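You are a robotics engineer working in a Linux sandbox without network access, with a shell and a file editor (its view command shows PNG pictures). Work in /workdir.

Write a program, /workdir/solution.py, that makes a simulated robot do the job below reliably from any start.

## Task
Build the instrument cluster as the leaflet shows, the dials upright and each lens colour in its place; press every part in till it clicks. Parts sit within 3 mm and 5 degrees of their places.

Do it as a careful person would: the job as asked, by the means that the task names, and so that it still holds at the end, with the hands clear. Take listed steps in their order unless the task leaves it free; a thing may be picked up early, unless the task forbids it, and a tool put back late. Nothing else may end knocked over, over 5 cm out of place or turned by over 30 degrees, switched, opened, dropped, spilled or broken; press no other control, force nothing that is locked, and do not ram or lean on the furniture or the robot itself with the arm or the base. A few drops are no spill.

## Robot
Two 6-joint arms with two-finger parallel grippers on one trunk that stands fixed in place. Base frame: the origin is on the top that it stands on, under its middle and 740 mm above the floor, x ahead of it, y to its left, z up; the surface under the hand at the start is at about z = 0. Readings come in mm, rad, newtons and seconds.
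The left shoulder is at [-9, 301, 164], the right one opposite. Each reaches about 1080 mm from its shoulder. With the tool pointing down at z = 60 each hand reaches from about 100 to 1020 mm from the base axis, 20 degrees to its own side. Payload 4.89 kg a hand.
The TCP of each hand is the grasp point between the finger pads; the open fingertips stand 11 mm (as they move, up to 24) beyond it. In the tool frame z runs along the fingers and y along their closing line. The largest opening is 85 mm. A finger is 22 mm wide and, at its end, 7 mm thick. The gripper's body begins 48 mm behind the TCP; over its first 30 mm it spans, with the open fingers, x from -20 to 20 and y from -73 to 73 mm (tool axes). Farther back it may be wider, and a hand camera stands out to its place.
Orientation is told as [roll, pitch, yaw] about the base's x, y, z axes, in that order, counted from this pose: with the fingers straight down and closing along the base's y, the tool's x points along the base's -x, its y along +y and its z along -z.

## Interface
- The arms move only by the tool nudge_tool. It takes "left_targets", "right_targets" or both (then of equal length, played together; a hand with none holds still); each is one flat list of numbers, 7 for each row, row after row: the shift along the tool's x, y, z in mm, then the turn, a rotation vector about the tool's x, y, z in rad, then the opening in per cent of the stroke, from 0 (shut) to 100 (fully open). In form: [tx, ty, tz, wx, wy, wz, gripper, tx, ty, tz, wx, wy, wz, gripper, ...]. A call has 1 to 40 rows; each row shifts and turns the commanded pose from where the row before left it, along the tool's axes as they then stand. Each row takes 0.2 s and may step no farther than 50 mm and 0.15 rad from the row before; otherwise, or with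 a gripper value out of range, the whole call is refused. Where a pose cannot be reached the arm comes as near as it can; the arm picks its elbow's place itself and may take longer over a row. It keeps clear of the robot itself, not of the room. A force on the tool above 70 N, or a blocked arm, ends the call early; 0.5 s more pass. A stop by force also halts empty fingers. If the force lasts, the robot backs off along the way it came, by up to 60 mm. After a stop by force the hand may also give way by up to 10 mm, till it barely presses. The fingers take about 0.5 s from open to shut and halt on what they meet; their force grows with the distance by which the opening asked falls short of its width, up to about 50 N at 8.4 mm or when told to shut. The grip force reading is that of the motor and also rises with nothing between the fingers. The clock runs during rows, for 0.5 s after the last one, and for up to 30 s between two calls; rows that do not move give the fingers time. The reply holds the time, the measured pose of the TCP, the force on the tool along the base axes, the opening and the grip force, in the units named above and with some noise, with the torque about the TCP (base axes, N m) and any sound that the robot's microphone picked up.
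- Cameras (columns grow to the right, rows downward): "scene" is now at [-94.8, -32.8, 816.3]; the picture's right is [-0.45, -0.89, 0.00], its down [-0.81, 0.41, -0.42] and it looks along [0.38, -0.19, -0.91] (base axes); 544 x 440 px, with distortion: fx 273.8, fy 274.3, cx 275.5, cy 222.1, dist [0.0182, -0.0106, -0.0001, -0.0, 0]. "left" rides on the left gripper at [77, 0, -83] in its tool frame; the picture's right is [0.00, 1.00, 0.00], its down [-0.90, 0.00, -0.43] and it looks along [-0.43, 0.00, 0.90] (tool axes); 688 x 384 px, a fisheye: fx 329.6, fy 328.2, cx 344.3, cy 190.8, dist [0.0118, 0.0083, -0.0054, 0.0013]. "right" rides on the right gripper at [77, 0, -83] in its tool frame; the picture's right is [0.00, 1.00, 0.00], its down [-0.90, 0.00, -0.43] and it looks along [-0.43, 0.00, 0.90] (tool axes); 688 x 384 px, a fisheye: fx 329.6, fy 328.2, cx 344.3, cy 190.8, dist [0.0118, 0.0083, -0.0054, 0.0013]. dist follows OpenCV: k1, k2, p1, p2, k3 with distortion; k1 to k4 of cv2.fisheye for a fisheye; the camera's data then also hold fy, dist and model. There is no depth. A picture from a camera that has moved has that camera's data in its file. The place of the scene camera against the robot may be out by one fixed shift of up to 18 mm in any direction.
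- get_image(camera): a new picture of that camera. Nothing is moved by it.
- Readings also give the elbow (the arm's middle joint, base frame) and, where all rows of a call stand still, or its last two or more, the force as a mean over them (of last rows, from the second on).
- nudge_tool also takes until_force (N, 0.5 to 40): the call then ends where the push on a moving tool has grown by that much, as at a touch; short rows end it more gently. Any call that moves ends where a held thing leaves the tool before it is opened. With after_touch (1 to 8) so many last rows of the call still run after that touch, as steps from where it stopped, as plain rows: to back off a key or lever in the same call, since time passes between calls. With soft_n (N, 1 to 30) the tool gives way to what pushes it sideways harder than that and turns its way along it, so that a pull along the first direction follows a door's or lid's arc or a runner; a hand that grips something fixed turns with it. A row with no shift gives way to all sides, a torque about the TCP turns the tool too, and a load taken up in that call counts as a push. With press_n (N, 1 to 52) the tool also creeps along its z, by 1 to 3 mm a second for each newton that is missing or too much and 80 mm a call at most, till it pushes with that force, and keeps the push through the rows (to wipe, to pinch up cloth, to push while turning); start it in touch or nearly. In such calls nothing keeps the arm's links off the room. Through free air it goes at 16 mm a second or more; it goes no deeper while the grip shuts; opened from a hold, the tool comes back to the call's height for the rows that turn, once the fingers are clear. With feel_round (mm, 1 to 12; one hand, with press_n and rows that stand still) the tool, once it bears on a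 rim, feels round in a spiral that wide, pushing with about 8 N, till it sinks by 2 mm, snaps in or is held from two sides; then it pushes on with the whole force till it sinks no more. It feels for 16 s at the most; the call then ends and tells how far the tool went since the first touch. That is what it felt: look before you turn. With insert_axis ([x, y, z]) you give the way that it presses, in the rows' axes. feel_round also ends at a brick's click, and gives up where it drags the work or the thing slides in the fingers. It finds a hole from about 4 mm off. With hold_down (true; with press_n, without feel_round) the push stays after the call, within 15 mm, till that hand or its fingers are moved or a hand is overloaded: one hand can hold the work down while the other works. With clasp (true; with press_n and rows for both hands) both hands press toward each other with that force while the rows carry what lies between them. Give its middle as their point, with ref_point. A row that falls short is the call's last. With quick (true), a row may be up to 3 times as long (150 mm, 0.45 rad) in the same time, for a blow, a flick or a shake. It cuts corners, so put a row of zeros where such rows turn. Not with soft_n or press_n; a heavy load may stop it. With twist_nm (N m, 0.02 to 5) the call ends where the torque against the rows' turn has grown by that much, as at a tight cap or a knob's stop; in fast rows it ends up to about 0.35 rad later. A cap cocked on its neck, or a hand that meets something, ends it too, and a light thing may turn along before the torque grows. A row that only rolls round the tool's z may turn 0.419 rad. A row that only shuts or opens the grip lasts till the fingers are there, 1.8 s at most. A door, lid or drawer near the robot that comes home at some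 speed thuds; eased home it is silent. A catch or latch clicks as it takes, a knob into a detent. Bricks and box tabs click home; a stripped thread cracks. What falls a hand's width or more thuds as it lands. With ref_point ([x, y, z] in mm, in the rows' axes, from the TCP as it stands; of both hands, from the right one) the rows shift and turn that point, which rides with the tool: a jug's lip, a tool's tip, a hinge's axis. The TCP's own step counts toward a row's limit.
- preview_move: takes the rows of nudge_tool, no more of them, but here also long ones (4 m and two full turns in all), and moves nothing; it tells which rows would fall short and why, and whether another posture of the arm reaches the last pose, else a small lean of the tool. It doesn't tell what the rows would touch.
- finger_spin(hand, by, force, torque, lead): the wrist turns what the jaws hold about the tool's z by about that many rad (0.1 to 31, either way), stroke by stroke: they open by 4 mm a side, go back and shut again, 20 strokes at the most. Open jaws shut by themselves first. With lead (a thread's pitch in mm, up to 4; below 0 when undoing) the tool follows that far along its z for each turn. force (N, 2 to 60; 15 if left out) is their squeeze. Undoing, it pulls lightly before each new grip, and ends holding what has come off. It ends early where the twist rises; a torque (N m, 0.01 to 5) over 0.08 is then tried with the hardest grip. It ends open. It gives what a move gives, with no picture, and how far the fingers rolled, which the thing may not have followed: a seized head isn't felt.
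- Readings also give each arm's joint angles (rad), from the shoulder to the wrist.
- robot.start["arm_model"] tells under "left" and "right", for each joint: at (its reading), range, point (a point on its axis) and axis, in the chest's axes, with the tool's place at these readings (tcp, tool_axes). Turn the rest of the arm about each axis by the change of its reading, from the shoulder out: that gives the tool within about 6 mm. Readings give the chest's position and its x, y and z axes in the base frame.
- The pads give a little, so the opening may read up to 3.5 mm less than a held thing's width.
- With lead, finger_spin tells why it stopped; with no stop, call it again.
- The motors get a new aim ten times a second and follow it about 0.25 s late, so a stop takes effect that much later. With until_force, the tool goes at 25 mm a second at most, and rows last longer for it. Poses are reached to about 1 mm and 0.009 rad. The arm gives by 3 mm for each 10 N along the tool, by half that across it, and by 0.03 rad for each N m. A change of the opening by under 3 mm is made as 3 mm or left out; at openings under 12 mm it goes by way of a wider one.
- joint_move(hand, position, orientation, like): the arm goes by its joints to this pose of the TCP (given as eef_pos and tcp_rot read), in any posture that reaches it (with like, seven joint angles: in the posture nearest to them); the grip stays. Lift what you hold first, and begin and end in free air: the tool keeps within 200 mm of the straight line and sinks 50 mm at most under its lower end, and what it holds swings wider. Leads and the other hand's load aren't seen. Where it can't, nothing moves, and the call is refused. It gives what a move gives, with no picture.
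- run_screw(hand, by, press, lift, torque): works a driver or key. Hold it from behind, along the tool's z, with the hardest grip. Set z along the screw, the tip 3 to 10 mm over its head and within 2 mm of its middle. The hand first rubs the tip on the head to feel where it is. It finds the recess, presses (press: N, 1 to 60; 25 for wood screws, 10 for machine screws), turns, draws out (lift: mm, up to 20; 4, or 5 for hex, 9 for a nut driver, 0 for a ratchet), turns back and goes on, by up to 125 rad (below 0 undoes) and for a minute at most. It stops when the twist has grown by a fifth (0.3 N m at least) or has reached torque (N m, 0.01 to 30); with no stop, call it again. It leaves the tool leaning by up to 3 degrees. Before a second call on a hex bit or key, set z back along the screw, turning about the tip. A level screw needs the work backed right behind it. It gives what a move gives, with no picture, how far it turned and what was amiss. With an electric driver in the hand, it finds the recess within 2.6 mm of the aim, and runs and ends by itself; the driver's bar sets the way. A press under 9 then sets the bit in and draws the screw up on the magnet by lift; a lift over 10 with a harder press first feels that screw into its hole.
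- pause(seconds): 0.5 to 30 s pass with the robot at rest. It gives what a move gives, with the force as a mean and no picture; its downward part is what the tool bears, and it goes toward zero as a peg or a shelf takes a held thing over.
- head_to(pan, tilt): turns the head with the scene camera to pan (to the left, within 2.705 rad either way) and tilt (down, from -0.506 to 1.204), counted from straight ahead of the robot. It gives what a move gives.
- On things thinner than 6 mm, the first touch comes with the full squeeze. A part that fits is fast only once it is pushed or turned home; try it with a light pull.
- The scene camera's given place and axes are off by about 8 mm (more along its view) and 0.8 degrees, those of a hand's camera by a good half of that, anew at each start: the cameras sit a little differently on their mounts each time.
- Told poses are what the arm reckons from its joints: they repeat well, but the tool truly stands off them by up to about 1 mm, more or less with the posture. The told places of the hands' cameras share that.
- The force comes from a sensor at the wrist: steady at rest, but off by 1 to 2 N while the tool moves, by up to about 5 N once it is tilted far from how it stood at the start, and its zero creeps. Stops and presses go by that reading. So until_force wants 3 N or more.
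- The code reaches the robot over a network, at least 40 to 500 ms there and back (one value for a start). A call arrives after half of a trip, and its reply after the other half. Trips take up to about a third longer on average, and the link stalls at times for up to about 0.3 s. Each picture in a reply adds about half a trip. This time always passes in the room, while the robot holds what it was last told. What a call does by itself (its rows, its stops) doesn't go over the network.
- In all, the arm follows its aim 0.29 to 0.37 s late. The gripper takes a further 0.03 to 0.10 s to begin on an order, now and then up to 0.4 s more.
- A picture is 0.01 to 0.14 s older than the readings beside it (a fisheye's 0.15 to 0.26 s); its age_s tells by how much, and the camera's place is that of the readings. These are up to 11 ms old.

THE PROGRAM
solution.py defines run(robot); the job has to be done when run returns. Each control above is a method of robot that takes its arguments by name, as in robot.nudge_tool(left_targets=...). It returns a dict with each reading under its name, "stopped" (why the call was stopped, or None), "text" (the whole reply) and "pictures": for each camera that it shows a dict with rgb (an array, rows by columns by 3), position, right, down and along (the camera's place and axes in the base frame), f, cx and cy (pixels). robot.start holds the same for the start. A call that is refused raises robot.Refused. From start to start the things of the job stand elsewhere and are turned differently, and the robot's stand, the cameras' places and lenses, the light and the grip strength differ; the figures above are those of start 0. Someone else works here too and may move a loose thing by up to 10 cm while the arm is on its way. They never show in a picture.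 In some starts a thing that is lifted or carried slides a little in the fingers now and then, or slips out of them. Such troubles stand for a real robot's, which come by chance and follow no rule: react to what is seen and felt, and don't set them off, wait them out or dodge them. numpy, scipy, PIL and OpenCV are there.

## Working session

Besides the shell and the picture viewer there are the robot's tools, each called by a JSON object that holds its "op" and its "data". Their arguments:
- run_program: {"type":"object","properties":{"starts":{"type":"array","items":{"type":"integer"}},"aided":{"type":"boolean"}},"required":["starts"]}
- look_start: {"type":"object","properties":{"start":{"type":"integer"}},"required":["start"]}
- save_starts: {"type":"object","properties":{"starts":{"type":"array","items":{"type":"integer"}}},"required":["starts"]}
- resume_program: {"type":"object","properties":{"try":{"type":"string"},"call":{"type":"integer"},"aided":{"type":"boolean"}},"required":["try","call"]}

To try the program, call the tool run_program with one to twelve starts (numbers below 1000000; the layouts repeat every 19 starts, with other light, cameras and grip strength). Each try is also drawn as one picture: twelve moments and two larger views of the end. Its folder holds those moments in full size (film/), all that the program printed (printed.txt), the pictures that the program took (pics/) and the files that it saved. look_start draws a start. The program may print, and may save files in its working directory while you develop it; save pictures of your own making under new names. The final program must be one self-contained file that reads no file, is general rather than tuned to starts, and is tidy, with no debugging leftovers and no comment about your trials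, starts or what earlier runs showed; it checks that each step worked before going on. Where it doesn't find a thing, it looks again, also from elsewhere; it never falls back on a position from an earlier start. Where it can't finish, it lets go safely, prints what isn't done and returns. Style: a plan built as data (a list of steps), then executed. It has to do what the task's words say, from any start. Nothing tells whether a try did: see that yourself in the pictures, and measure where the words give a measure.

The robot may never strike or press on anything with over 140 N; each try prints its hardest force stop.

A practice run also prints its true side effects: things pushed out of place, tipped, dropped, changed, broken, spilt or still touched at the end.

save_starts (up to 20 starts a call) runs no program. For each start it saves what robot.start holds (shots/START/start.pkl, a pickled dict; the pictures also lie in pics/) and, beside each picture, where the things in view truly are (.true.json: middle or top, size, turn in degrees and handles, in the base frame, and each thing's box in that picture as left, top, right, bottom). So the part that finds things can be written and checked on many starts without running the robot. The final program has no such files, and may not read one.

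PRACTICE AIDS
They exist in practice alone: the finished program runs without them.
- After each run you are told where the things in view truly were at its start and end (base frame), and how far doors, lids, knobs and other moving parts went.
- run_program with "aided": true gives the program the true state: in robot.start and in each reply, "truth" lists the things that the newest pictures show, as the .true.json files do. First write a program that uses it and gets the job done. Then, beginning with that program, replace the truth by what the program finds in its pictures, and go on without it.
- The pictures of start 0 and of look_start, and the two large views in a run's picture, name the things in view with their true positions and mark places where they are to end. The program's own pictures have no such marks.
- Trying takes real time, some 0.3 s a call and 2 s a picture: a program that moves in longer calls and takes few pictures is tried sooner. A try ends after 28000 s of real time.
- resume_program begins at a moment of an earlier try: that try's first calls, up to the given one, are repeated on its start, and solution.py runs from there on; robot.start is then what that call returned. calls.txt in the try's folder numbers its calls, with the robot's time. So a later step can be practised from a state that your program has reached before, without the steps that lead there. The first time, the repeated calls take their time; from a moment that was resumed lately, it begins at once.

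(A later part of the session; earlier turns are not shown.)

```bash
cd /workdir; ls -la . src dev; cat dev/build.sh
```

```text
.:
total 72
drwxr-xr-x  9 agent agent  4096 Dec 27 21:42 .
drwxr-xr-x 22 root  root   4096 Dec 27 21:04 ..
drwxr-xr-x  2 agent agent  4096 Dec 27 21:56 __pycache__
drwxr-xr-x  2 agent agent  4096 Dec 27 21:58 dev
drwxr-xr-x  2 agent agent  4096 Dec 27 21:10 pics
drwxr-xr-x 35 agent agent  4096 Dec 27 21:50 runs
drwxr-xr-x 21 agent agent  4096 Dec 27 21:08 shots
-rw-r--r--  1 agent agent 30017 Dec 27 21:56 solution.py
drwxr-xr-x  2 agent agent  4096 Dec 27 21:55 src
drwxr-xr-x  3 agent agent  4096 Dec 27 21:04 start0

dev:
total 416
drwxr-xr-x 2 agent agent   4096 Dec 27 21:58 .
drwxr-xr-x 9 agent agent   4096 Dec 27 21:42 ..
-rw-r--r-- 1 agent agent   1254 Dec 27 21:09 base0.py
-rw-r--r-- 1 agent agent   2654 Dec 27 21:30 base1.py
-rwxr-xr-x 1 agent agent    199 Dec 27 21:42 build.sh
-rw-r--r-- 1 agent agent    851 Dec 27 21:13 cal4.pkl
-rw-r--r-- 1 agent agent    960 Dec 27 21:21 cal7.pkl
-rw-r--r-- 1 agent agent   2722 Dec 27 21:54 data.py
-rw-r--r-- 1 agent agent 264123 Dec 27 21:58 det.pkl
-rw-r--r-- 1 agent agent   1756 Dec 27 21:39 lay.py
-rw-r--r-- 1 agent agent    175 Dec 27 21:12 m1.py
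-rw-r--r-- 1 agent agent   1761 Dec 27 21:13 m2.py
-rw-r--r-- 1 agent agent    366 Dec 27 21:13 m3.py
-rw-r--r-- 1 agent agent    906 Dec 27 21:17 m4.py
-rw-r--r-- 1 agent agent   4397 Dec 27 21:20 m5.py
-rw-r--r-- 1 agent agent   1138 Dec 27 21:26 m6.py
-rw-r--r-- 1 agent agent    555 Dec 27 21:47 p1.py
-rw-r--r-- 1 agent agent    991 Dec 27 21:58 p10.py
-rw-r--r-- 1 agent agent    773 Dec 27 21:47 p2.py
-rw-r--r-- 1 agent agent   1601 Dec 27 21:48 p3.py
-rw-r--r-- 1 agent agent    711 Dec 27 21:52 p4.py
-rw-r--r-- 1 agent agent   1481 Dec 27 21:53 p5.py
-rw-r--r-- 1 agent agent    532 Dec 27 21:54 p6.py
-rw-r--r-- 1 agent agent   3361 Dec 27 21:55 p7.py
-rw-r--r-- 1 agent agent   1099 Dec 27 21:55 p8.py
-rw-r--r-- 1 agent agent    705 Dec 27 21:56 p9.py
-rw-r--r-- 1 agent agent  30017 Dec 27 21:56 prog.py
-rw-r--r-- 1 agent agent    803 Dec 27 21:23 sheet.py
-rw-r--r-- 1 agent agent    284 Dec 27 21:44 sv.py
-rw-r--r-- 1 agent agent   1431 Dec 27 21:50 t_close.py
-rw-r--r-- 1 agent agent    759 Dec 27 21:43 t_survey.py
-rw-r--r-- 1 agent agent   1831 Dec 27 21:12 tools.py

src:
total 44
drwxr-xr-x 2 agent agent 4096 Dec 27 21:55 .
drwxr-xr-x 9 agent agent 4096 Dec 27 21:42 ..
-rw-r--r-- 1 agent agent 2546 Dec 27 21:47 a_geometry.py
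-rw-r--r-- 1 agent agent 8119 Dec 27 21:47 b_arm.py
-rw-r--r-- 1 agent agent 4768 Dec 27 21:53 c_view.py
-rw-r--r-- 1 agent agent 7987 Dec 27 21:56 d_parts.py
-rw-r--r-- 1 agent agent 6597 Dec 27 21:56 e_find.py
#!/bin/bash
cd /workdir
cat src/*.py > dev/prog.py
if [ -n "$1" ]; then cat dev/prog.py "$@" > solution.py; else cp dev/prog.py solution.py; fi
python3 -m py_compile solution.py && wc -l solution.py
```

```bash
cd /workdir; cat src/a_geometry.py src/b_arm.py
```

```text
"""Build the instrument cluster with the right arm, guided by its hand camera and its wrist force."""
import itertools
from dataclasses import dataclass, field

import cv2
import numpy as np
from scipy import ndimage
from scipy.optimize import least_squares
from scipy.spatial.distance import cdist
from scipy.spatial.transform import Rotation

# ---------------------------------------------------------------------------------------------
# Poses: 4 x 4 matrices in the base frame, in mm and rad
# ---------------------------------------------------------------------------------------------

UP = np.array([0.0, 0.0, 1.0])
FINGERS_DOWN = np.diag([-1.0, 1.0, -1.0])


class Trouble(Exception):
    """Something did not go as it should; the message says what."""


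def wrap(angle):
    return (angle + np.pi) % (2 * np.pi) - np.pi


def heading(angle):
    return np.array([np.cos(angle), np.sin(angle), 0.0])


def about_z(angle):
    c, s = np.cos(angle), np.sin(angle)
    return np.array([[c, -s, 0.0], [s, c, 0.0], [0.0, 0.0, 1.0]])


def about_y(angle):
    c, s = np.cos(angle), np.sin(angle)
    return np.array([[c, 0.0, s], [0.0, 1.0, 0.0], [-s, 0.0, c]])


def attitude(yaw, lean=0.0):
    """Tool axes with the closing line level and the wrist leaning toward the heading yaw."""
    return about_z(yaw) @ about_y(lean) @ FINGERS_DOWN


def pose(place, axes=np.eye(3)):
    result = np.eye(4)
    result[:3, :3], result[:3, 3] = axes, place
    return result


def inverse(frame):
    return pose(-frame[:3, :3].T @ frame[:3, 3], frame[:3, :3].T)


def carry(frame, points):
    """Points given in a frame, told in that frame's parent."""
    return np.asarray(points, float) @ frame[:3, :3].T + frame[:3, 3]


def shifted(frame, by):
    return pose(frame[:3, 3] + by, frame[:3, :3])


def turn_between(first, second):
    """Rotation vector from one pose to another, in the axes of the first."""
    return Rotation.from_matrix(first[:3, :3].T @ second[:3, :3]).as_rotvec()


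def turned(frame, rotation_vector):
    return pose(frame[:3, 3], frame[:3, :3] @ Rotation.from_rotvec(rotation_vector).as_matrix())


def between(first, second, step, turn):
    """Poses along the straight way, without the first, at most step and turn apart."""
    shift, rotation = second[:3, 3] - first[:3, 3], turn_between(first, second)
    count = int(max(1, np.ceil(np.linalg.norm(shift) / step), np.ceil(np.linalg.norm(rotation) / turn)))
    return [shifted(turned(first, rotation * k / count), shift * k / count) for k in range(1, count + 1)]


# ---------------------------------------------------------------------------------------------
# The arm
# ---------------------------------------------------------------------------------------------

STROKE = 85.0
UPPER_ARM, FOREARM, SIDE_OFFSET, WRIST_LINK, WRIST_TO_TCP = 425.0, 392.0, 134.0, 100.0, 242.0


def fingertip(opening):
    """How far the fingertips stand beyond the TCP."""
    return float(np.interp(opening, [12, 25, 42, 59, 72, 85], [24.1, 23.9, 22.3, 19.3, 15.7, 11.0]))


def balls(start, end, radius, spacing=20.0):
    """A capsule as rows of (x, y, z, radius)."""
    count = int(np.linalg.norm(np.subtract(end, start)) / spacing) + 2
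    return np.column_stack([np.linspace(start, end, count), np.full(count, radius)])


def gripper_shape(opening):
    """Balls that fill the gripper and its camera, in the tool frame."""
    tip, half = fingertip(opening), opening / 2
    shape = [balls([0, 0, -95], [0, 0, -130], 42), balls([45, -14, -92], [45, 14, -92], 16),
             balls([82, -14, -100], [82, 14, -100], 18)]
    for side in (-1, 1):
        for x in (-7.5, -2.5, 2.5, 7.5):
            shape.append(balls([x, side * (half + 3.5), tip - 3.5], [x, side * (half + 3.5), tip - 38], 3.5, 4))
            shape.append(balls([x, side * (half + 3.5), tip - 3.5], [x, side * (half + 11), tip - 38], 3.5, 4))
        for x in (-9, 9):
            elbow = [x, side * (48 + 0.35 * half), -60]
            shape.append(balls([x / 2, side * (half + 12), tip - 42], elbow, 9, 8))
            shape.append(balls([x, side * (half + 8), tip - 48], [x, 0, -64], 11, 10))
            shape.append(balls(elbow, [x, side * 25, -78], 11, 10))
    return np.vstack(shape)


def placed(frame, shape):
    return np.column_stack([carry(frame, shape[:, :3]), shape[:, 3]])


def gap(first, second):
    """The least room between two sets of balls."""
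    return (cdist(first[:, :3], second[:, :3]) - first[:, 3:] - second[:, 3]).min()


HEAD_POST = np.vstack([balls([0, 0, 0], [0, 0, 800], 36), balls([10, 0, -10], [10, 0, 0], 58),
                       balls([62, -12, 10], [62, 12, 10], 22)])


class Linkage:
    """The right arm's links. A posture is (pan, reach of the wrist, TCP height, pitch, roll, spin)."""

    def __init__(self, start):
        first_joint = start["arm_model"]["right"]["point"][0]
        self.shoulder = np.array(start["chest position"]) + np.array(first_joint) @ np.array(start["chest axes"])

    def posture(self, tool):
        along = tool[:3, 2]
        wrist = tool[:3, 3] - WRIST_TO_TCP * along - self.shoulder
        reach = np.sqrt(max(wrist[0] ** 2 + wrist[1] ** 2 - SIDE_OFFSET ** 2, 0.0))
        pan = np.arctan2(wrist[1], wrist[0]) - np.arctan2(SIDE_OFFSET, reach)
        ahead, aside = heading(pan), heading(pan + np.pi / 2)
        pitch = np.arctan2(along @ ahead, -along[2])
        link = ahead * np.cos(pitch) + UP * np.sin(pitch)
        spin = np.arctan2(link @ tool[:3, 1], -link @ tool[:3, 0])
        return np.array([pan, reach, tool[2, 3], pitch, np.arcsin(along @ aside), spin])

    def tool(self, posture):
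        pan, reach, height, pitch, roll, spin = posture
        ahead, aside = heading(pan), heading(pan + np.pi / 2)
        link = ahead * np.cos(pitch) + UP * np.sin(pitch)
        along = (ahead * np.sin(pitch) - UP * np.cos(pitch)) * np.cos(roll) + aside * np.sin(roll)
        across = np.cross(link, along)
        axes = np.column_stack([across * np.sin(spin) - link * np.cos(spin),
                                across * np.cos(spin) + link * np.sin(spin), along])
        place = self.shoulder + reach * ahead + SIDE_OFFSET * aside + WRIST_TO_TCP * along
        return pose([place[0], place[1], height], axes)

    def links(self, tool):
        """Balls for base and upper arm, and balls for forearm and wrist, at this pose of the tool."""
        pan, _, _, pitch, _, _ = self.posture(tool)
        ahead, aside = heading(pan), heading(pan + np.pi / 2)
        wrist = tool[:3, 3] - WRIST_TO_TCP * tool[:3, 2]
        middle = wrist - WRIST_LINK * (ahead * np.cos(pitch) + UP * np.sin(pitch))
        out, rise = (middle - self.shoulder) @ ahead, middle[2] - self.shoulder[2]
        span = max(np.hypot(out, rise), 50.0)
        bend = np.arccos(min(1.0, (UPPER_ARM ** 2 + span ** 2 - FOREARM ** 2) / (2 * UPPER_ARM * span)))
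        lift = np.arctan2(rise, out) + bend
        elbow = self.shoulder + UPPER_ARM * (ahead * np.cos(lift) + UP * np.sin(lift))
        foot, first = self.shoulder * [1, 1, 0], middle - SIDE_OFFSET * aside
        inner = [balls(foot, foot + 10 * UP, 76), balls(foot, self.shoulder + 20 * UP, 62),
                 balls(self.shoulder, self.shoulder + 158 * aside, 62),
                 balls(self.shoulder + 138 * aside, elbow + 138 * aside, 52)]
        outer = [balls(first, elbow, 42, 30), balls(first - 8 * aside, middle, 42), balls(middle, wrist, 42),
                 balls(wrist - 20 * tool[:3, 2], wrist + 100 * tool[:3, 2], 42)]
        return np.vstack(inner), np.vstack(outer)

    def swing(self, first, second):
        """Poses of a swing round the arm's own base, on which no joint winds up."""
        a, b = self.posture(first), self.posture(second)
        count = int(np.ceil(np.max(np.abs(b - a) / [0.09, 35, 35, 0.1, 0.1, 0.12]))) or 1
        return [self.tool(a + (b - a) * k / count) for k in range(1, count)] + [second]


class Hand:
    """One arm with its gripper. Rows count from the commanded pose, so that is tracked as aim."""

    def __init__(self, robot, side):
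        self.robot, self.side = robot, side
        self.read(robot.start)
        self.aim, self.opening = self.pose, min(self.width, STROKE)

    def read(self, reply):
        axes = Rotation.from_euler("xyz", reply[self.side + "_tcp_rot"]).as_matrix() @ FINGERS_DOWN
        self.pose = pose(reply[self.side + "_eef_pos"], axes)
        self.force = np.array(reply[self.side + "_wrist_force"], float)
        self.width = reply[self.side + "_grip_width"]
        self.stopped, self.text = reply["stopped"], reply["text"]

    def rows(self, poses):
        rows = []
        for last, here in zip([self.aim] + poses, poses):
            shift = last[:3, :3].T @ (here[:3, 3] - last[:3, 3])
            rows += [*shift, *turn_between(last, here), 100 * self.opening / STROKE]
        return {self.side + "_targets": [float(value) for value in rows]}

    def move(self, *goals, opening=None, step=45.0, rest=0, **options):
        """Go through the goals on straight ways; tell whether that ran to its end."""
        if opening is not None:
            self.opening = float(np.clip(opening, 0, STROKE))
        poses = [self.aim]
        for goal in goals:
            poses += between(poses[-1], goal, step, 0.14)
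        poses = poses[1:] + [poses[-1]] * rest
        for first in range(0, len(poses), 40):
            part = poses[first:first + 40]
            self.read(self.robot.nudge_tool(**self.rows(part), **options))
            self.track(part[-1], lost=bool(self.stopped) or "press_n" in options)
            if self.stopped:
                return False
        return True

    def track(self, aim, lost):
        """Keep the believed aim within the arm's play of the measured pose, less what it gives."""
        along = self.pose[:3, 2]
        load = self.force if np.linalg.norm(self.force) > 4 else np.zeros(3)
        free = shifted(self.pose, -0.15 * (load + along * (along @ load)))
        shift, rotation = aim[:3, 3] - free[:3, 3], turn_between(free, aim)
        play = 0.0 if lost else 1.0
        self.aim = shifted(turned(free, np.clip(rotation, -0.012 * play, 0.012 * play)),
                           np.clip(shift, -1.2 * play, 1.2 * play))

    def can_go(self, goals):
        """Ask the robot whether the arm gets through the goals without meeting itself."""
        keep = np.unique(np.linspace(0, len(goals) - 1, 40).round().astype(int))
        try:
            reply = self.robot.preview_move(**self.rows([goals[k] for k in keep]))
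        except self.robot.Refused:
            return False
        return "every row is in reach" in reply["text"]
```

```bash
cd /workdir; cat src/c_view.py src/d_parts.py src/e_find.py
```

```text
# ---------------------------------------------------------------------------------------------
# Pictures of the hand camera
# ---------------------------------------------------------------------------------------------

@dataclass
class Camera:
    """What all pictures share: the mount (a shift and a turn in the camera's axes) and the bench's tint."""
    mount: np.ndarray = None
    tints: list = field(default_factory=list)


class View:
    """A fisheye picture as three channels, all zero on the bench: lighter, cooler and greener."""

    def __init__(self, picture, tool, camera, robot_shape):
        self.focal = np.array([picture["f"], picture["fy"]])
        self.centre = np.array([picture["cx"], picture["cy"]])
        self.lens = np.r_[np.asarray(picture["dist"])[::-1], 1.0]
        axes = np.column_stack([picture["right"], picture["down"], picture["along"]])
        self.told = pose(tool[:3, 3], Rotation.from_matrix(axes).as_matrix())
        self.camera = camera
        if camera.mount is None:
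            camera.mount = np.r_[carry(inverse(self.told), picture["position"]), 0, 0, 0]
        rgb = cv2.GaussianBlur(np.asarray(picture["rgb"], np.float32), (0, 0), 0.6) + 6
        red, green, blue = np.moveaxis(np.log(rgb), -1, 0)
        self.channels = np.dstack([np.log(rgb.mean(-1)), blue - red, green - (red + blue) / 2])
        self.clear = self.unhidden(robot_shape)
        self.channels -= self.bench_colour().astype(np.float32)

    def bench_colour(self):
        """The bench is the commonest colour round the parts; its tint is pooled over the first pictures."""
        colours, clear = self.flatten(Grid((0, -550), (480, 100), 5.0), 0.0)
        colours = colours[clear]
        if len(self.camera.tints) < 7:
            self.camera.tints.append(np.median(colours[:, 1:], 0))
        tint = np.median(self.camera.tints, 0)
        alike = np.linalg.norm(colours[:, 1:] - tint, axis=1) < 0.12
        return np.r_[np.median(colours[alike, 0] if alike.sum() > 50 else self.channels[..., 0]), tint]

    @property
    def frame(self):
        return self.told @ turned(pose(self.camera.mount[:3]), self.camera.mount[3:])

    @property
    def place(self):
        return carry(self.told, self.camera.mount[:3])

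    def project(self, points):
        local = carry(inverse(self.frame), points)
        aside = np.hypot(local[..., 0], local[..., 1]) + 1e-9
        angle = np.arctan2(aside, local[..., 2])
        return local[..., :2] * (angle * np.polyval(self.lens, angle ** 2) / aside)[..., None] * self.focal + self.centre

    def unhidden(self, robot_shape):
        """Mask of the pixels that show neither the robot nor the lens's black corners."""
        rows, columns = self.channels.shape[:2]
        pixels = np.stack(np.meshgrid(np.arange(1.5, columns, 4), np.arange(1.5, rows, 4)), -1)
        plane = (pixels - self.centre) / self.focal
        bent = np.linalg.norm(plane, axis=-1, keepdims=True)
        angle = bent / np.polyval(self.lens, bent ** 2)
        rays = np.concatenate([plane * np.sin(angle) / bent, np.cos(angle)], -1)
        centres = carry(inverse(self.frame), robot_shape[:, :3])
        distance = np.linalg.norm(centres, axis=1)
        seen = distance > robot_shape[:, 3] + 25
        limit = np.sqrt(distance[seen] ** 2 - (robot_shape[seen, 3] + 1.5) ** 2)
        clear = (rays @ centres[seen].T < limit).all(-1) & (angle[..., 0] < 1.0)
        return cv2.resize(clear.astype(np.uint8), (columns, rows), interpolation=cv2.INTER_NEAREST)

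    def sample(self, pixels):
        """Colours at the pixels, and whether each shows the room."""
        pixels = pixels.astype(np.float32)
        return (cv2.remap(self.channels, pixels, None, cv2.INTER_LINEAR, borderMode=cv2.BORDER_REPLICATE),
                cv2.remap(self.clear, pixels, None, cv2.INTER_NEAREST) > 0)

    def flatten(self, grid, height):
        """The picture as seen from straight above, true for what lies at this height."""
        return self.sample(self.project(grid.points(height)))


@dataclass
class Grid:
    """A raster on the bench: rows run along x, columns along y."""
    low: tuple
    high: tuple
    cell: float

    @classmethod
    def around(cls, place, half, cell):
        return cls((place[0] - half, place[1] - half), (place[0] + half, place[1] + half), cell)

    def points(self, height=0.0):
        x, y = np.meshgrid(*(np.arange(a, b + 1e-6, self.cell) for a, b in zip(self.low, self.high)), indexing="ij")
        return np.stack([x, y, np.full_like(x, height, float)], -1)

    def place(self, index):
        return np.array(self.low) + np.asarray(index) * self.cell

    def index(self, places):
        return np.rint((np.asarray(places)[..., :2] - self.low) / self.cell).astype(int)


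# ---------------------------------------------------------------------------------------------
# What the parts look like. A part's frame has its origin under its middle. Its x points to the
# glass of a lying bulb, to twelve o'clock on a dial, and to the far side of housing and cover.
# ---------------------------------------------------------------------------------------------

def ramp(value, none, full):
    return np.clip((value - none) / (full - none), 0.0, 1.0)


def shade(name, channels):
    """How well each pixel fits a named shade: from 0 to 1, or on an open scale for the comparatives."""
    light, cool, green = np.moveaxis(channels, -1, 0)
    grey = ramp(cool, 0.08, 0.18) * ramp(cool, 0.85, 0.7) * ramp(np.abs(green), 0.2, 0.13)
    shades = {
        "bench": lambda: ramp(np.hypot(cool, 1.5 * green), 0.24, 0.14),
        "grey": lambda: grey,
        "white": lambda: grey * ramp(light, 0.0, 0.25),
        "dark": lambda: ramp(cool, 0.08, 0.18) * ramp(np.abs(green), 0.2, 0.13) * ramp(light, 0.35, 0.1),
        "steel blue": lambda: ramp(cool, 0.55, 0.7),
        "orange": lambda: ramp(cool, -0.25, -0.45) * ramp(green, -0.25, -0.12) * ramp(light, -0.6, -0.35),
        "red": lambda: ramp(green, -0.18, -0.32) * ramp(cool, 0.1, -0.1),
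        "green": lambda: ramp(green, 0.3, 0.45),
        "blue": lambda: ramp(cool, 0.9, 1.15),
        "cooler": lambda: cool,
        "darker": lambda: -0.3 * np.exp(light),
        "paler": lambda: cool + 0.3 * light,
    }
    return 1 - shade(name[4:], channels) if name.startswith("not ") else shades[name]()


@dataclass
class Rim:
    """An edge that shows in pictures: inside it, the shade named as contrast is stronger."""
    places: np.ndarray
    normals: np.ndarray
    profile: list
    contrast: str

    def outline(self, eye):
        """The points of the profile, (outward, height), that stand out farthest for an eye in the part's frame."""
        out, height = np.array(self.profile, float).T
        ahead = ((self.places - eye[:2]) * self.normals).sum(1)[:, None] + out
        best = np.argmax(np.arctan2(ahead, eye[2] - height), 1)
        return np.column_stack([self.places + self.normals * out[best, None], height[best]])


def circle(count):
    angles = np.arange(count) * 2 * np.pi / count
    return np.column_stack([np.cos(angles), np.sin(angles)])


def round_rim(middle, profile, contrast, count=36, hole=False):
    sign = -1 if hole else 1
    return Rim(np.tile(middle, (count, 1)), sign * circle(count), [(sign * r, z) for r, z in profile], contrast)


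def straight_rim(corners, profile, contrast, spacing=6.0):
    """A rim along corners that run anticlockwise."""
    places, normals = [], []
    for a, b in zip(np.array(corners[:-1], float), np.array(corners[1:], float)):
        length = np.linalg.norm(b - a)
        count, margin = max(3, int(length / spacing)), min(3.0, 0.25 * length) / length
        places.append(a + np.linspace(margin, 1 - margin, count)[:, None] * (b - a))
        normals.append(np.tile([b[1] - a[1], a[0] - b[0]], (count, 1)) / length)
    return Rim(np.vstack(places), np.vstack(normals), profile, contrast)


def box(u, v, near, far, half):
    """Signed distance from a rectangle that is symmetric in v."""
    return np.maximum(np.maximum(near - u, u - far), np.abs(v) - half)


def band(distance, low, high):
    return (distance >= low) & (distance <= high)


def ring(low, high):
    return lambda u, v: band(np.hypot(u, v), low, high)


@dataclass(eq=False)
class Kind:
    """Patches (shade, region) find a part in a flattened picture; rims then place it exactly."""
    name: str
    height: float
    footprint: np.ndarray
    patches: list
    rims: list
    level: float
    cell: float = 1.5
    turns: int = 1
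    needle: float = None

    @property
    def radius(self):
        return np.linalg.norm(self.footprint, axis=1).max()


SOCKETS = [(-31.0, 32.0 * k) for k in (2, 1, 0, -1, -2)]
LEFT_WELL, RIGHT_WELL = (16.0, 35.0), (16.0, -42.0)
CASE = [(54, -58), (54, 58), (28, 84), (-43, 84), (-52, 75), (-52, -75), (-43, -84), (28, -84), (54, -58)]


def case(u, v):
    return np.maximum(box(u, v, -52, 54, 84), np.maximum(u + np.abs(v) - 112, np.abs(v) - u - 127) * 0.7)


def to_sockets(u, v):
    return np.min([np.hypot(u - a, v - b) for a, b in SOCKETS], 0)


def to_windows(u, v):
    return np.minimum(np.hypot(u - LEFT_WELL[0], v - LEFT_WELL[1]) - 26, np.hypot(u - RIGHT_WELL[0], v - RIGHT_WELL[1]) - 21)


def lens_kind(colour):
    return Kind(colour + " lens", 16, 11 * circle(12),
                [(colour, ring(0, 9)), ("not " + colour, ring(17, 20)), ("not " + colour, ring(14, 17))],
                [round_rim((0, 0), [(11, 5.5), (11, 12), (9.5, 15)], colour)], level=12)


def dial_kind(name, radius, needle):
    return Kind(name, 26, (radius + 1) * circle(20),
                [("white", ring(0, radius - 6)), ("white", ring(radius - 5, radius - 2)),
                 ("not white", ring(radius + 1.5, radius + 4))],
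                [round_rim((0, 0), [(radius + 0.4, 25.3)], "paler", 48)], level=26, needle=needle)


def bezel_kind(name, radius):
    return Kind(name, 14, radius * circle(20),
                [("grey", ring(radius - 4.5, radius - 1)), ("not grey", ring(radius + 2, radius + 5))],
                [round_rim((0, 0), [(radius + 0.1, 11.5)], "cooler", 48)], level=13)


def bulb_kind():
    def shape(u, v):
        return np.minimum(box(u, v, -5, 12, 6), box(u, v, -12, 0, 4.4))

    def flank(first, last, radius):
        profile = [(radius * a, 6 + radius * b) for a, b in circle(24)]
        return [straight_rim(line, profile, "cooler", 1.5) for line in ([(first, 0), (last, 0)], [(last, 0), (first, 0)])]

    ends = [straight_rim([(12, -3), (12, 3)], [(0, 3), (0, 9), (-2, 0.5), (-2, 11.5)], "cooler"),
            straight_rim([(-12, 3), (-12, -3)], [(0, 3), (0, 9)], "cooler")]
    return Kind("bulb", 12, np.array([(12, -6), (12, 6), (-12, 6), (-12, -6)], float),
                [("white", lambda u, v: box(u, v, 0, 10, 4.5) <= 0), ("grey", lambda u, v: box(u, v, -10.5, 0, 3) <= 0),
                 ("not grey", lambda u, v: band(shape(u, v), 2.5, 5))],
                flank(-5, 12, 6) + flank(-12, -5, 4.4) + ends, level=6, cell=1.2, turns=16)


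BULB = bulb_kind()
SPEEDOMETER = dial_kind("speedometer", 27.5, needle=np.radians(120))
FUEL_GAUGE = dial_kind("fuel gauge", 22.5, needle=np.radians(60))
LARGE_BEZEL, SMALL_BEZEL = bezel_kind("large bezel", 29), bezel_kind("small bezel", 24)
ORANGE_LENS, GREEN_LENS, BLUE_LENS, RED_LENS = map(lens_kind, ("orange", "green", "blue", "red"))
COVER = Kind(
    "cover", 26, np.array(CASE[:-1], float),
    [("dark", lambda u, v: (case(u, v) < -4) & (to_windows(u, v) > 3) & (to_sockets(u, v) > 11) & (u > -42)),
     ("not dark", lambda u, v: to_windows(u, v) < -5), ("not dark", lambda u, v: band(case(u, v), 12, 18)),
     ("dark", lambda u, v: band(to_windows(u, v), 2, 7))],
    [round_rim(LEFT_WELL, [(25.7, 24.5)], "cooler", hole=True),
     round_rim(RIGHT_WELL, [(20.7, 24.5)], "cooler", hole=True),
     straight_rim(CASE[1:], [(0, 0), (-0.6, 24.5)], "cooler")], level=25, cell=4.0, turns=72)
HOUSING = Kind(
    "housing", 27, np.array([(54, -84), (54, 84), (42, 102), (-42, 102), (-52, 84), (-52, -84), (-42, -102), (42, -102)], float),
    [("white", lambda u, v: (case(u, v) < -4) & (to_sockets(u, v) > 12)), ("not white", lambda u, v: to_sockets(u, v) < 7),
     ("not white", lambda u, v: band(case(u, v), 6, 12)), ("steel blue", lambda u, v: (np.abs(u) < 26) & band(np.abs(v), 90, 99))],
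    [straight_rim(CASE[:2], [(0.5, 9.2), (0.5, 21.7), (-4, 26)], "cooler"), straight_rim(CASE[4:6], [(0.5, 9.2), (0.5, 21.7), (-4, 26)], "cooler")]
    + [round_rim(middle, [(7.85, 15.6), (7.85, 26.7)], "darker", 16) for middle in SOCKETS]
    + [straight_rim([(42 * s, 86 * s), (42 * s, 102 * s), (-42 * s, 102 * s), (-42 * s, 86 * s)], [(-0.3, 0), (-0.3, 9.2)], "cooler")
       for s in (1, -1)], level=22, cell=3.0, turns=72)


# ---------------------------------------------------------------------------------------------
# Finding parts in pictures
# ---------------------------------------------------------------------------------------------

@dataclass(eq=False)
class Part:
    kind: Kind
    frame: np.ndarray
    score: float = 0.0

    @property
    def place(self):
        return self.frame[:3, 3]

    @property
    def yaw(self):
        return np.arctan2(self.frame[1, 0], self.frame[0, 0])


def apart(first, second):
    """Distance between two places, seen from above."""
    return np.hypot(first[0] - second[0], first[1] - second[1])


def candidates(view, kind, middle, half, floor=0.0, least=0.3):
    """Where the picture looks like this kind of part, within a square on the bench; best first."""
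    margin = kind.radius + 12
    grid = Grid.around(middle, half + margin, kind.cell)
    channels, clear = view.flatten(grid, floor + kind.level)
    maps = [np.where(clear, shade(name, channels), 0.5).astype(np.float32) for name, _ in kind.patches]
    steps = np.arange(-int(margin / kind.cell), int(margin / kind.cell) + 1) * kind.cell
    x, y = np.meshgrid(steps, steps, indexing="ij")
    best, best_yaw = np.zeros(clear.shape), np.zeros(clear.shape)
    for yaw in np.arange(kind.turns) * 2 * np.pi / kind.turns:
        u, v = x * np.cos(yaw) + y * np.sin(yaw), y * np.cos(yaw) - x * np.sin(yaw)
        score = np.ones(clear.shape)
        for fits, (_, region) in zip(maps, kind.patches):
            kernel = region(u, v).astype(np.float32)
            score *= cv2.filter2D(fits, -1, kernel / kernel.sum())
        best_yaw[score > best] = yaw
        best = np.maximum(best, score)
    found = []
    peaks = np.argwhere((best > least) & (best == ndimage.maximum_filter(best, 5)))
    for peak in sorted(map(tuple, peaks), key=lambda index: -best[index]):
        place = np.r_[grid.place(peak), floor]
        if np.abs(place[:2] - middle[:2]).max() <= half and all(apart(place, o.place) > 1.2 * kind.radius for o in found):
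            found.append(Part(kind, pose(place, about_z(best_yaw[peak])), best[peak]))
    return found


def trace(view, part, span):
    """Seek the part's rims within span pixels of where they should show.

    Gives the rim points in the part's frame, the pixels found, the normals in the picture, and
    the number of points that were in view."""
    eye = carry(inverse(part.frame), view.place)
    rims = part.kind.rims
    points = np.vstack([rim.outline(eye) for rim in rims])
    tangents = np.vstack([rim.normals for rim in rims]) @ [[0, 1, 0], [-1, 0, 0]]
    contrasts = np.concatenate([[rim.contrast] * len(rim.places) for rim in rims])
    pixels = view.project(carry(part.frame, points))
    along = view.project(carry(part.frame, points + 0.1 * tangents)) - pixels
    along /= np.linalg.norm(along, axis=1, keepdims=True)
    normals = along @ [[0, 1], [-1, 0]]
    offsets = np.arange(-span - 2, span + 2.01, 0.25)
    lines = pixels[:, None] + offsets[:, None] * normals[:, None]
    samples = [view.sample(lines + k * along[:, None]) for k in (-1, 0, 1)]
    channels, profiles = np.mean([sample[0] for sample in samples], 0), np.zeros(lines.shape[:2])
    for name in set(contrasts):
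        profiles[contrasts == name] = shade(name, channels[contrasts == name])
    fall = -4 * ndimage.gaussian_filter1d(profiles, 2.5, axis=1, order=1)[:, 8:-8]
    peak = fall.argmax(1)
    in_view = samples[1][1].all(1)
    good = in_view & (peak > 0) & (peak < fall.shape[1] - 1) & (fall.max(1) > 0.025)
    before, top, after = (fall[good, peak[good] + k] for k in (-1, 0, 1))
    offset = offsets[8 + peak[good]] + 0.125 * (before - after) / np.minimum(before - 2 * top + after, -1e-9)
    return points[good], pixels[good] + offset[:, None] * normals[good], normals[good], in_view.sum()


def refine(part, views, spans=(5, 3, 2), calibrate=False):
    """Fit the part's place and turn to its rims; with calibrate also its height and the camera's mount.

    Gives the share of the rim in view that lies where it should."""
    camera, share = views[0].camera, 0.0
    for span in spans:
        traces = [trace(view, part, span) for view in views]
        if sum(len(points) for points, *_ in traces) < 10:
            return 0.0
        frame, mount = part.frame, camera.mount

        def misses(x):
            part.frame = pose(frame[:3, 3] + [x[0], x[1], x[3] if calibrate else 0.0],
                              frame[:3, :3] @ about_z(x[2] / 50 if part.kind.turns > 1 else 0.0))
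            if calibrate:
                camera.mount = mount + x[4:] * [1, 1, 1, 0.005, 0.005, 0.005]
            return np.concatenate([((view.project(carry(part.frame, points)) - pixels) * normals).sum(1)
                                   for view, (points, pixels, normals, _) in zip(views, traces)] + [0.03 * x])

        solved = least_squares(misses, np.zeros(10 if calibrate else 3), loss="soft_l1" if span > 3 else "cauchy",
                               f_scale=0.6, max_nfev=15)
        share = (np.abs(misses(solved.x)[:-len(solved.x)]) < 1.2).sum() / sum(found[3] for found in traces)
    return share


def needle(view, dial):
    """The heading of the red needle on a dial's face, and how clearly it stands out."""
    rays = circle(360)[:, None] * np.linspace(0.2, 0.7, 14)[:, None] * dial.kind.radius
    channels, clear = view.sample(view.project(np.dstack([rays, np.full(rays.shape[:2], 26.0)]) + dial.place))
    redness = channels @ [0, -0.5, -1]
    redness = ndimage.gaussian_filter1d(((redness - np.median(redness)) * clear).mean(1), 1.5, mode="wrap")
    near = redness.argmax() + np.arange(-12, 13)
    weights = np.maximum(redness[near % 360] - 0.4 * redness.max(), 1e-9)
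    return np.radians(near @ weights / weights.sum()), redness.max()


def recognise(view, kind, middle, half, floor):
    """The parts of a kind that lie on the bench within a square, exactly placed; best first."""
    parts = []
    for part in candidates(view, kind, middle, half, floor)[:8]:
        part.score *= refine(part, [view])
        around, clear = view.sample(view.project(part.place + (circle(48) * (kind.radius + 10)) @ np.eye(2, 3))[None])
        on_bench = shade("bench", around[clear]).sum() > 0.3 * clear.sum()
        if kind.needle:
            angle, redness = needle(view, part)
            part.frame = pose(part.place, about_z(angle - kind.needle))
            part.score *= ramp(redness, 0.02, 0.05)
        if on_bench and part.score > 0.25:
            parts.append(part)
    return sorted(parts, key=lambda part: -part.score)
```

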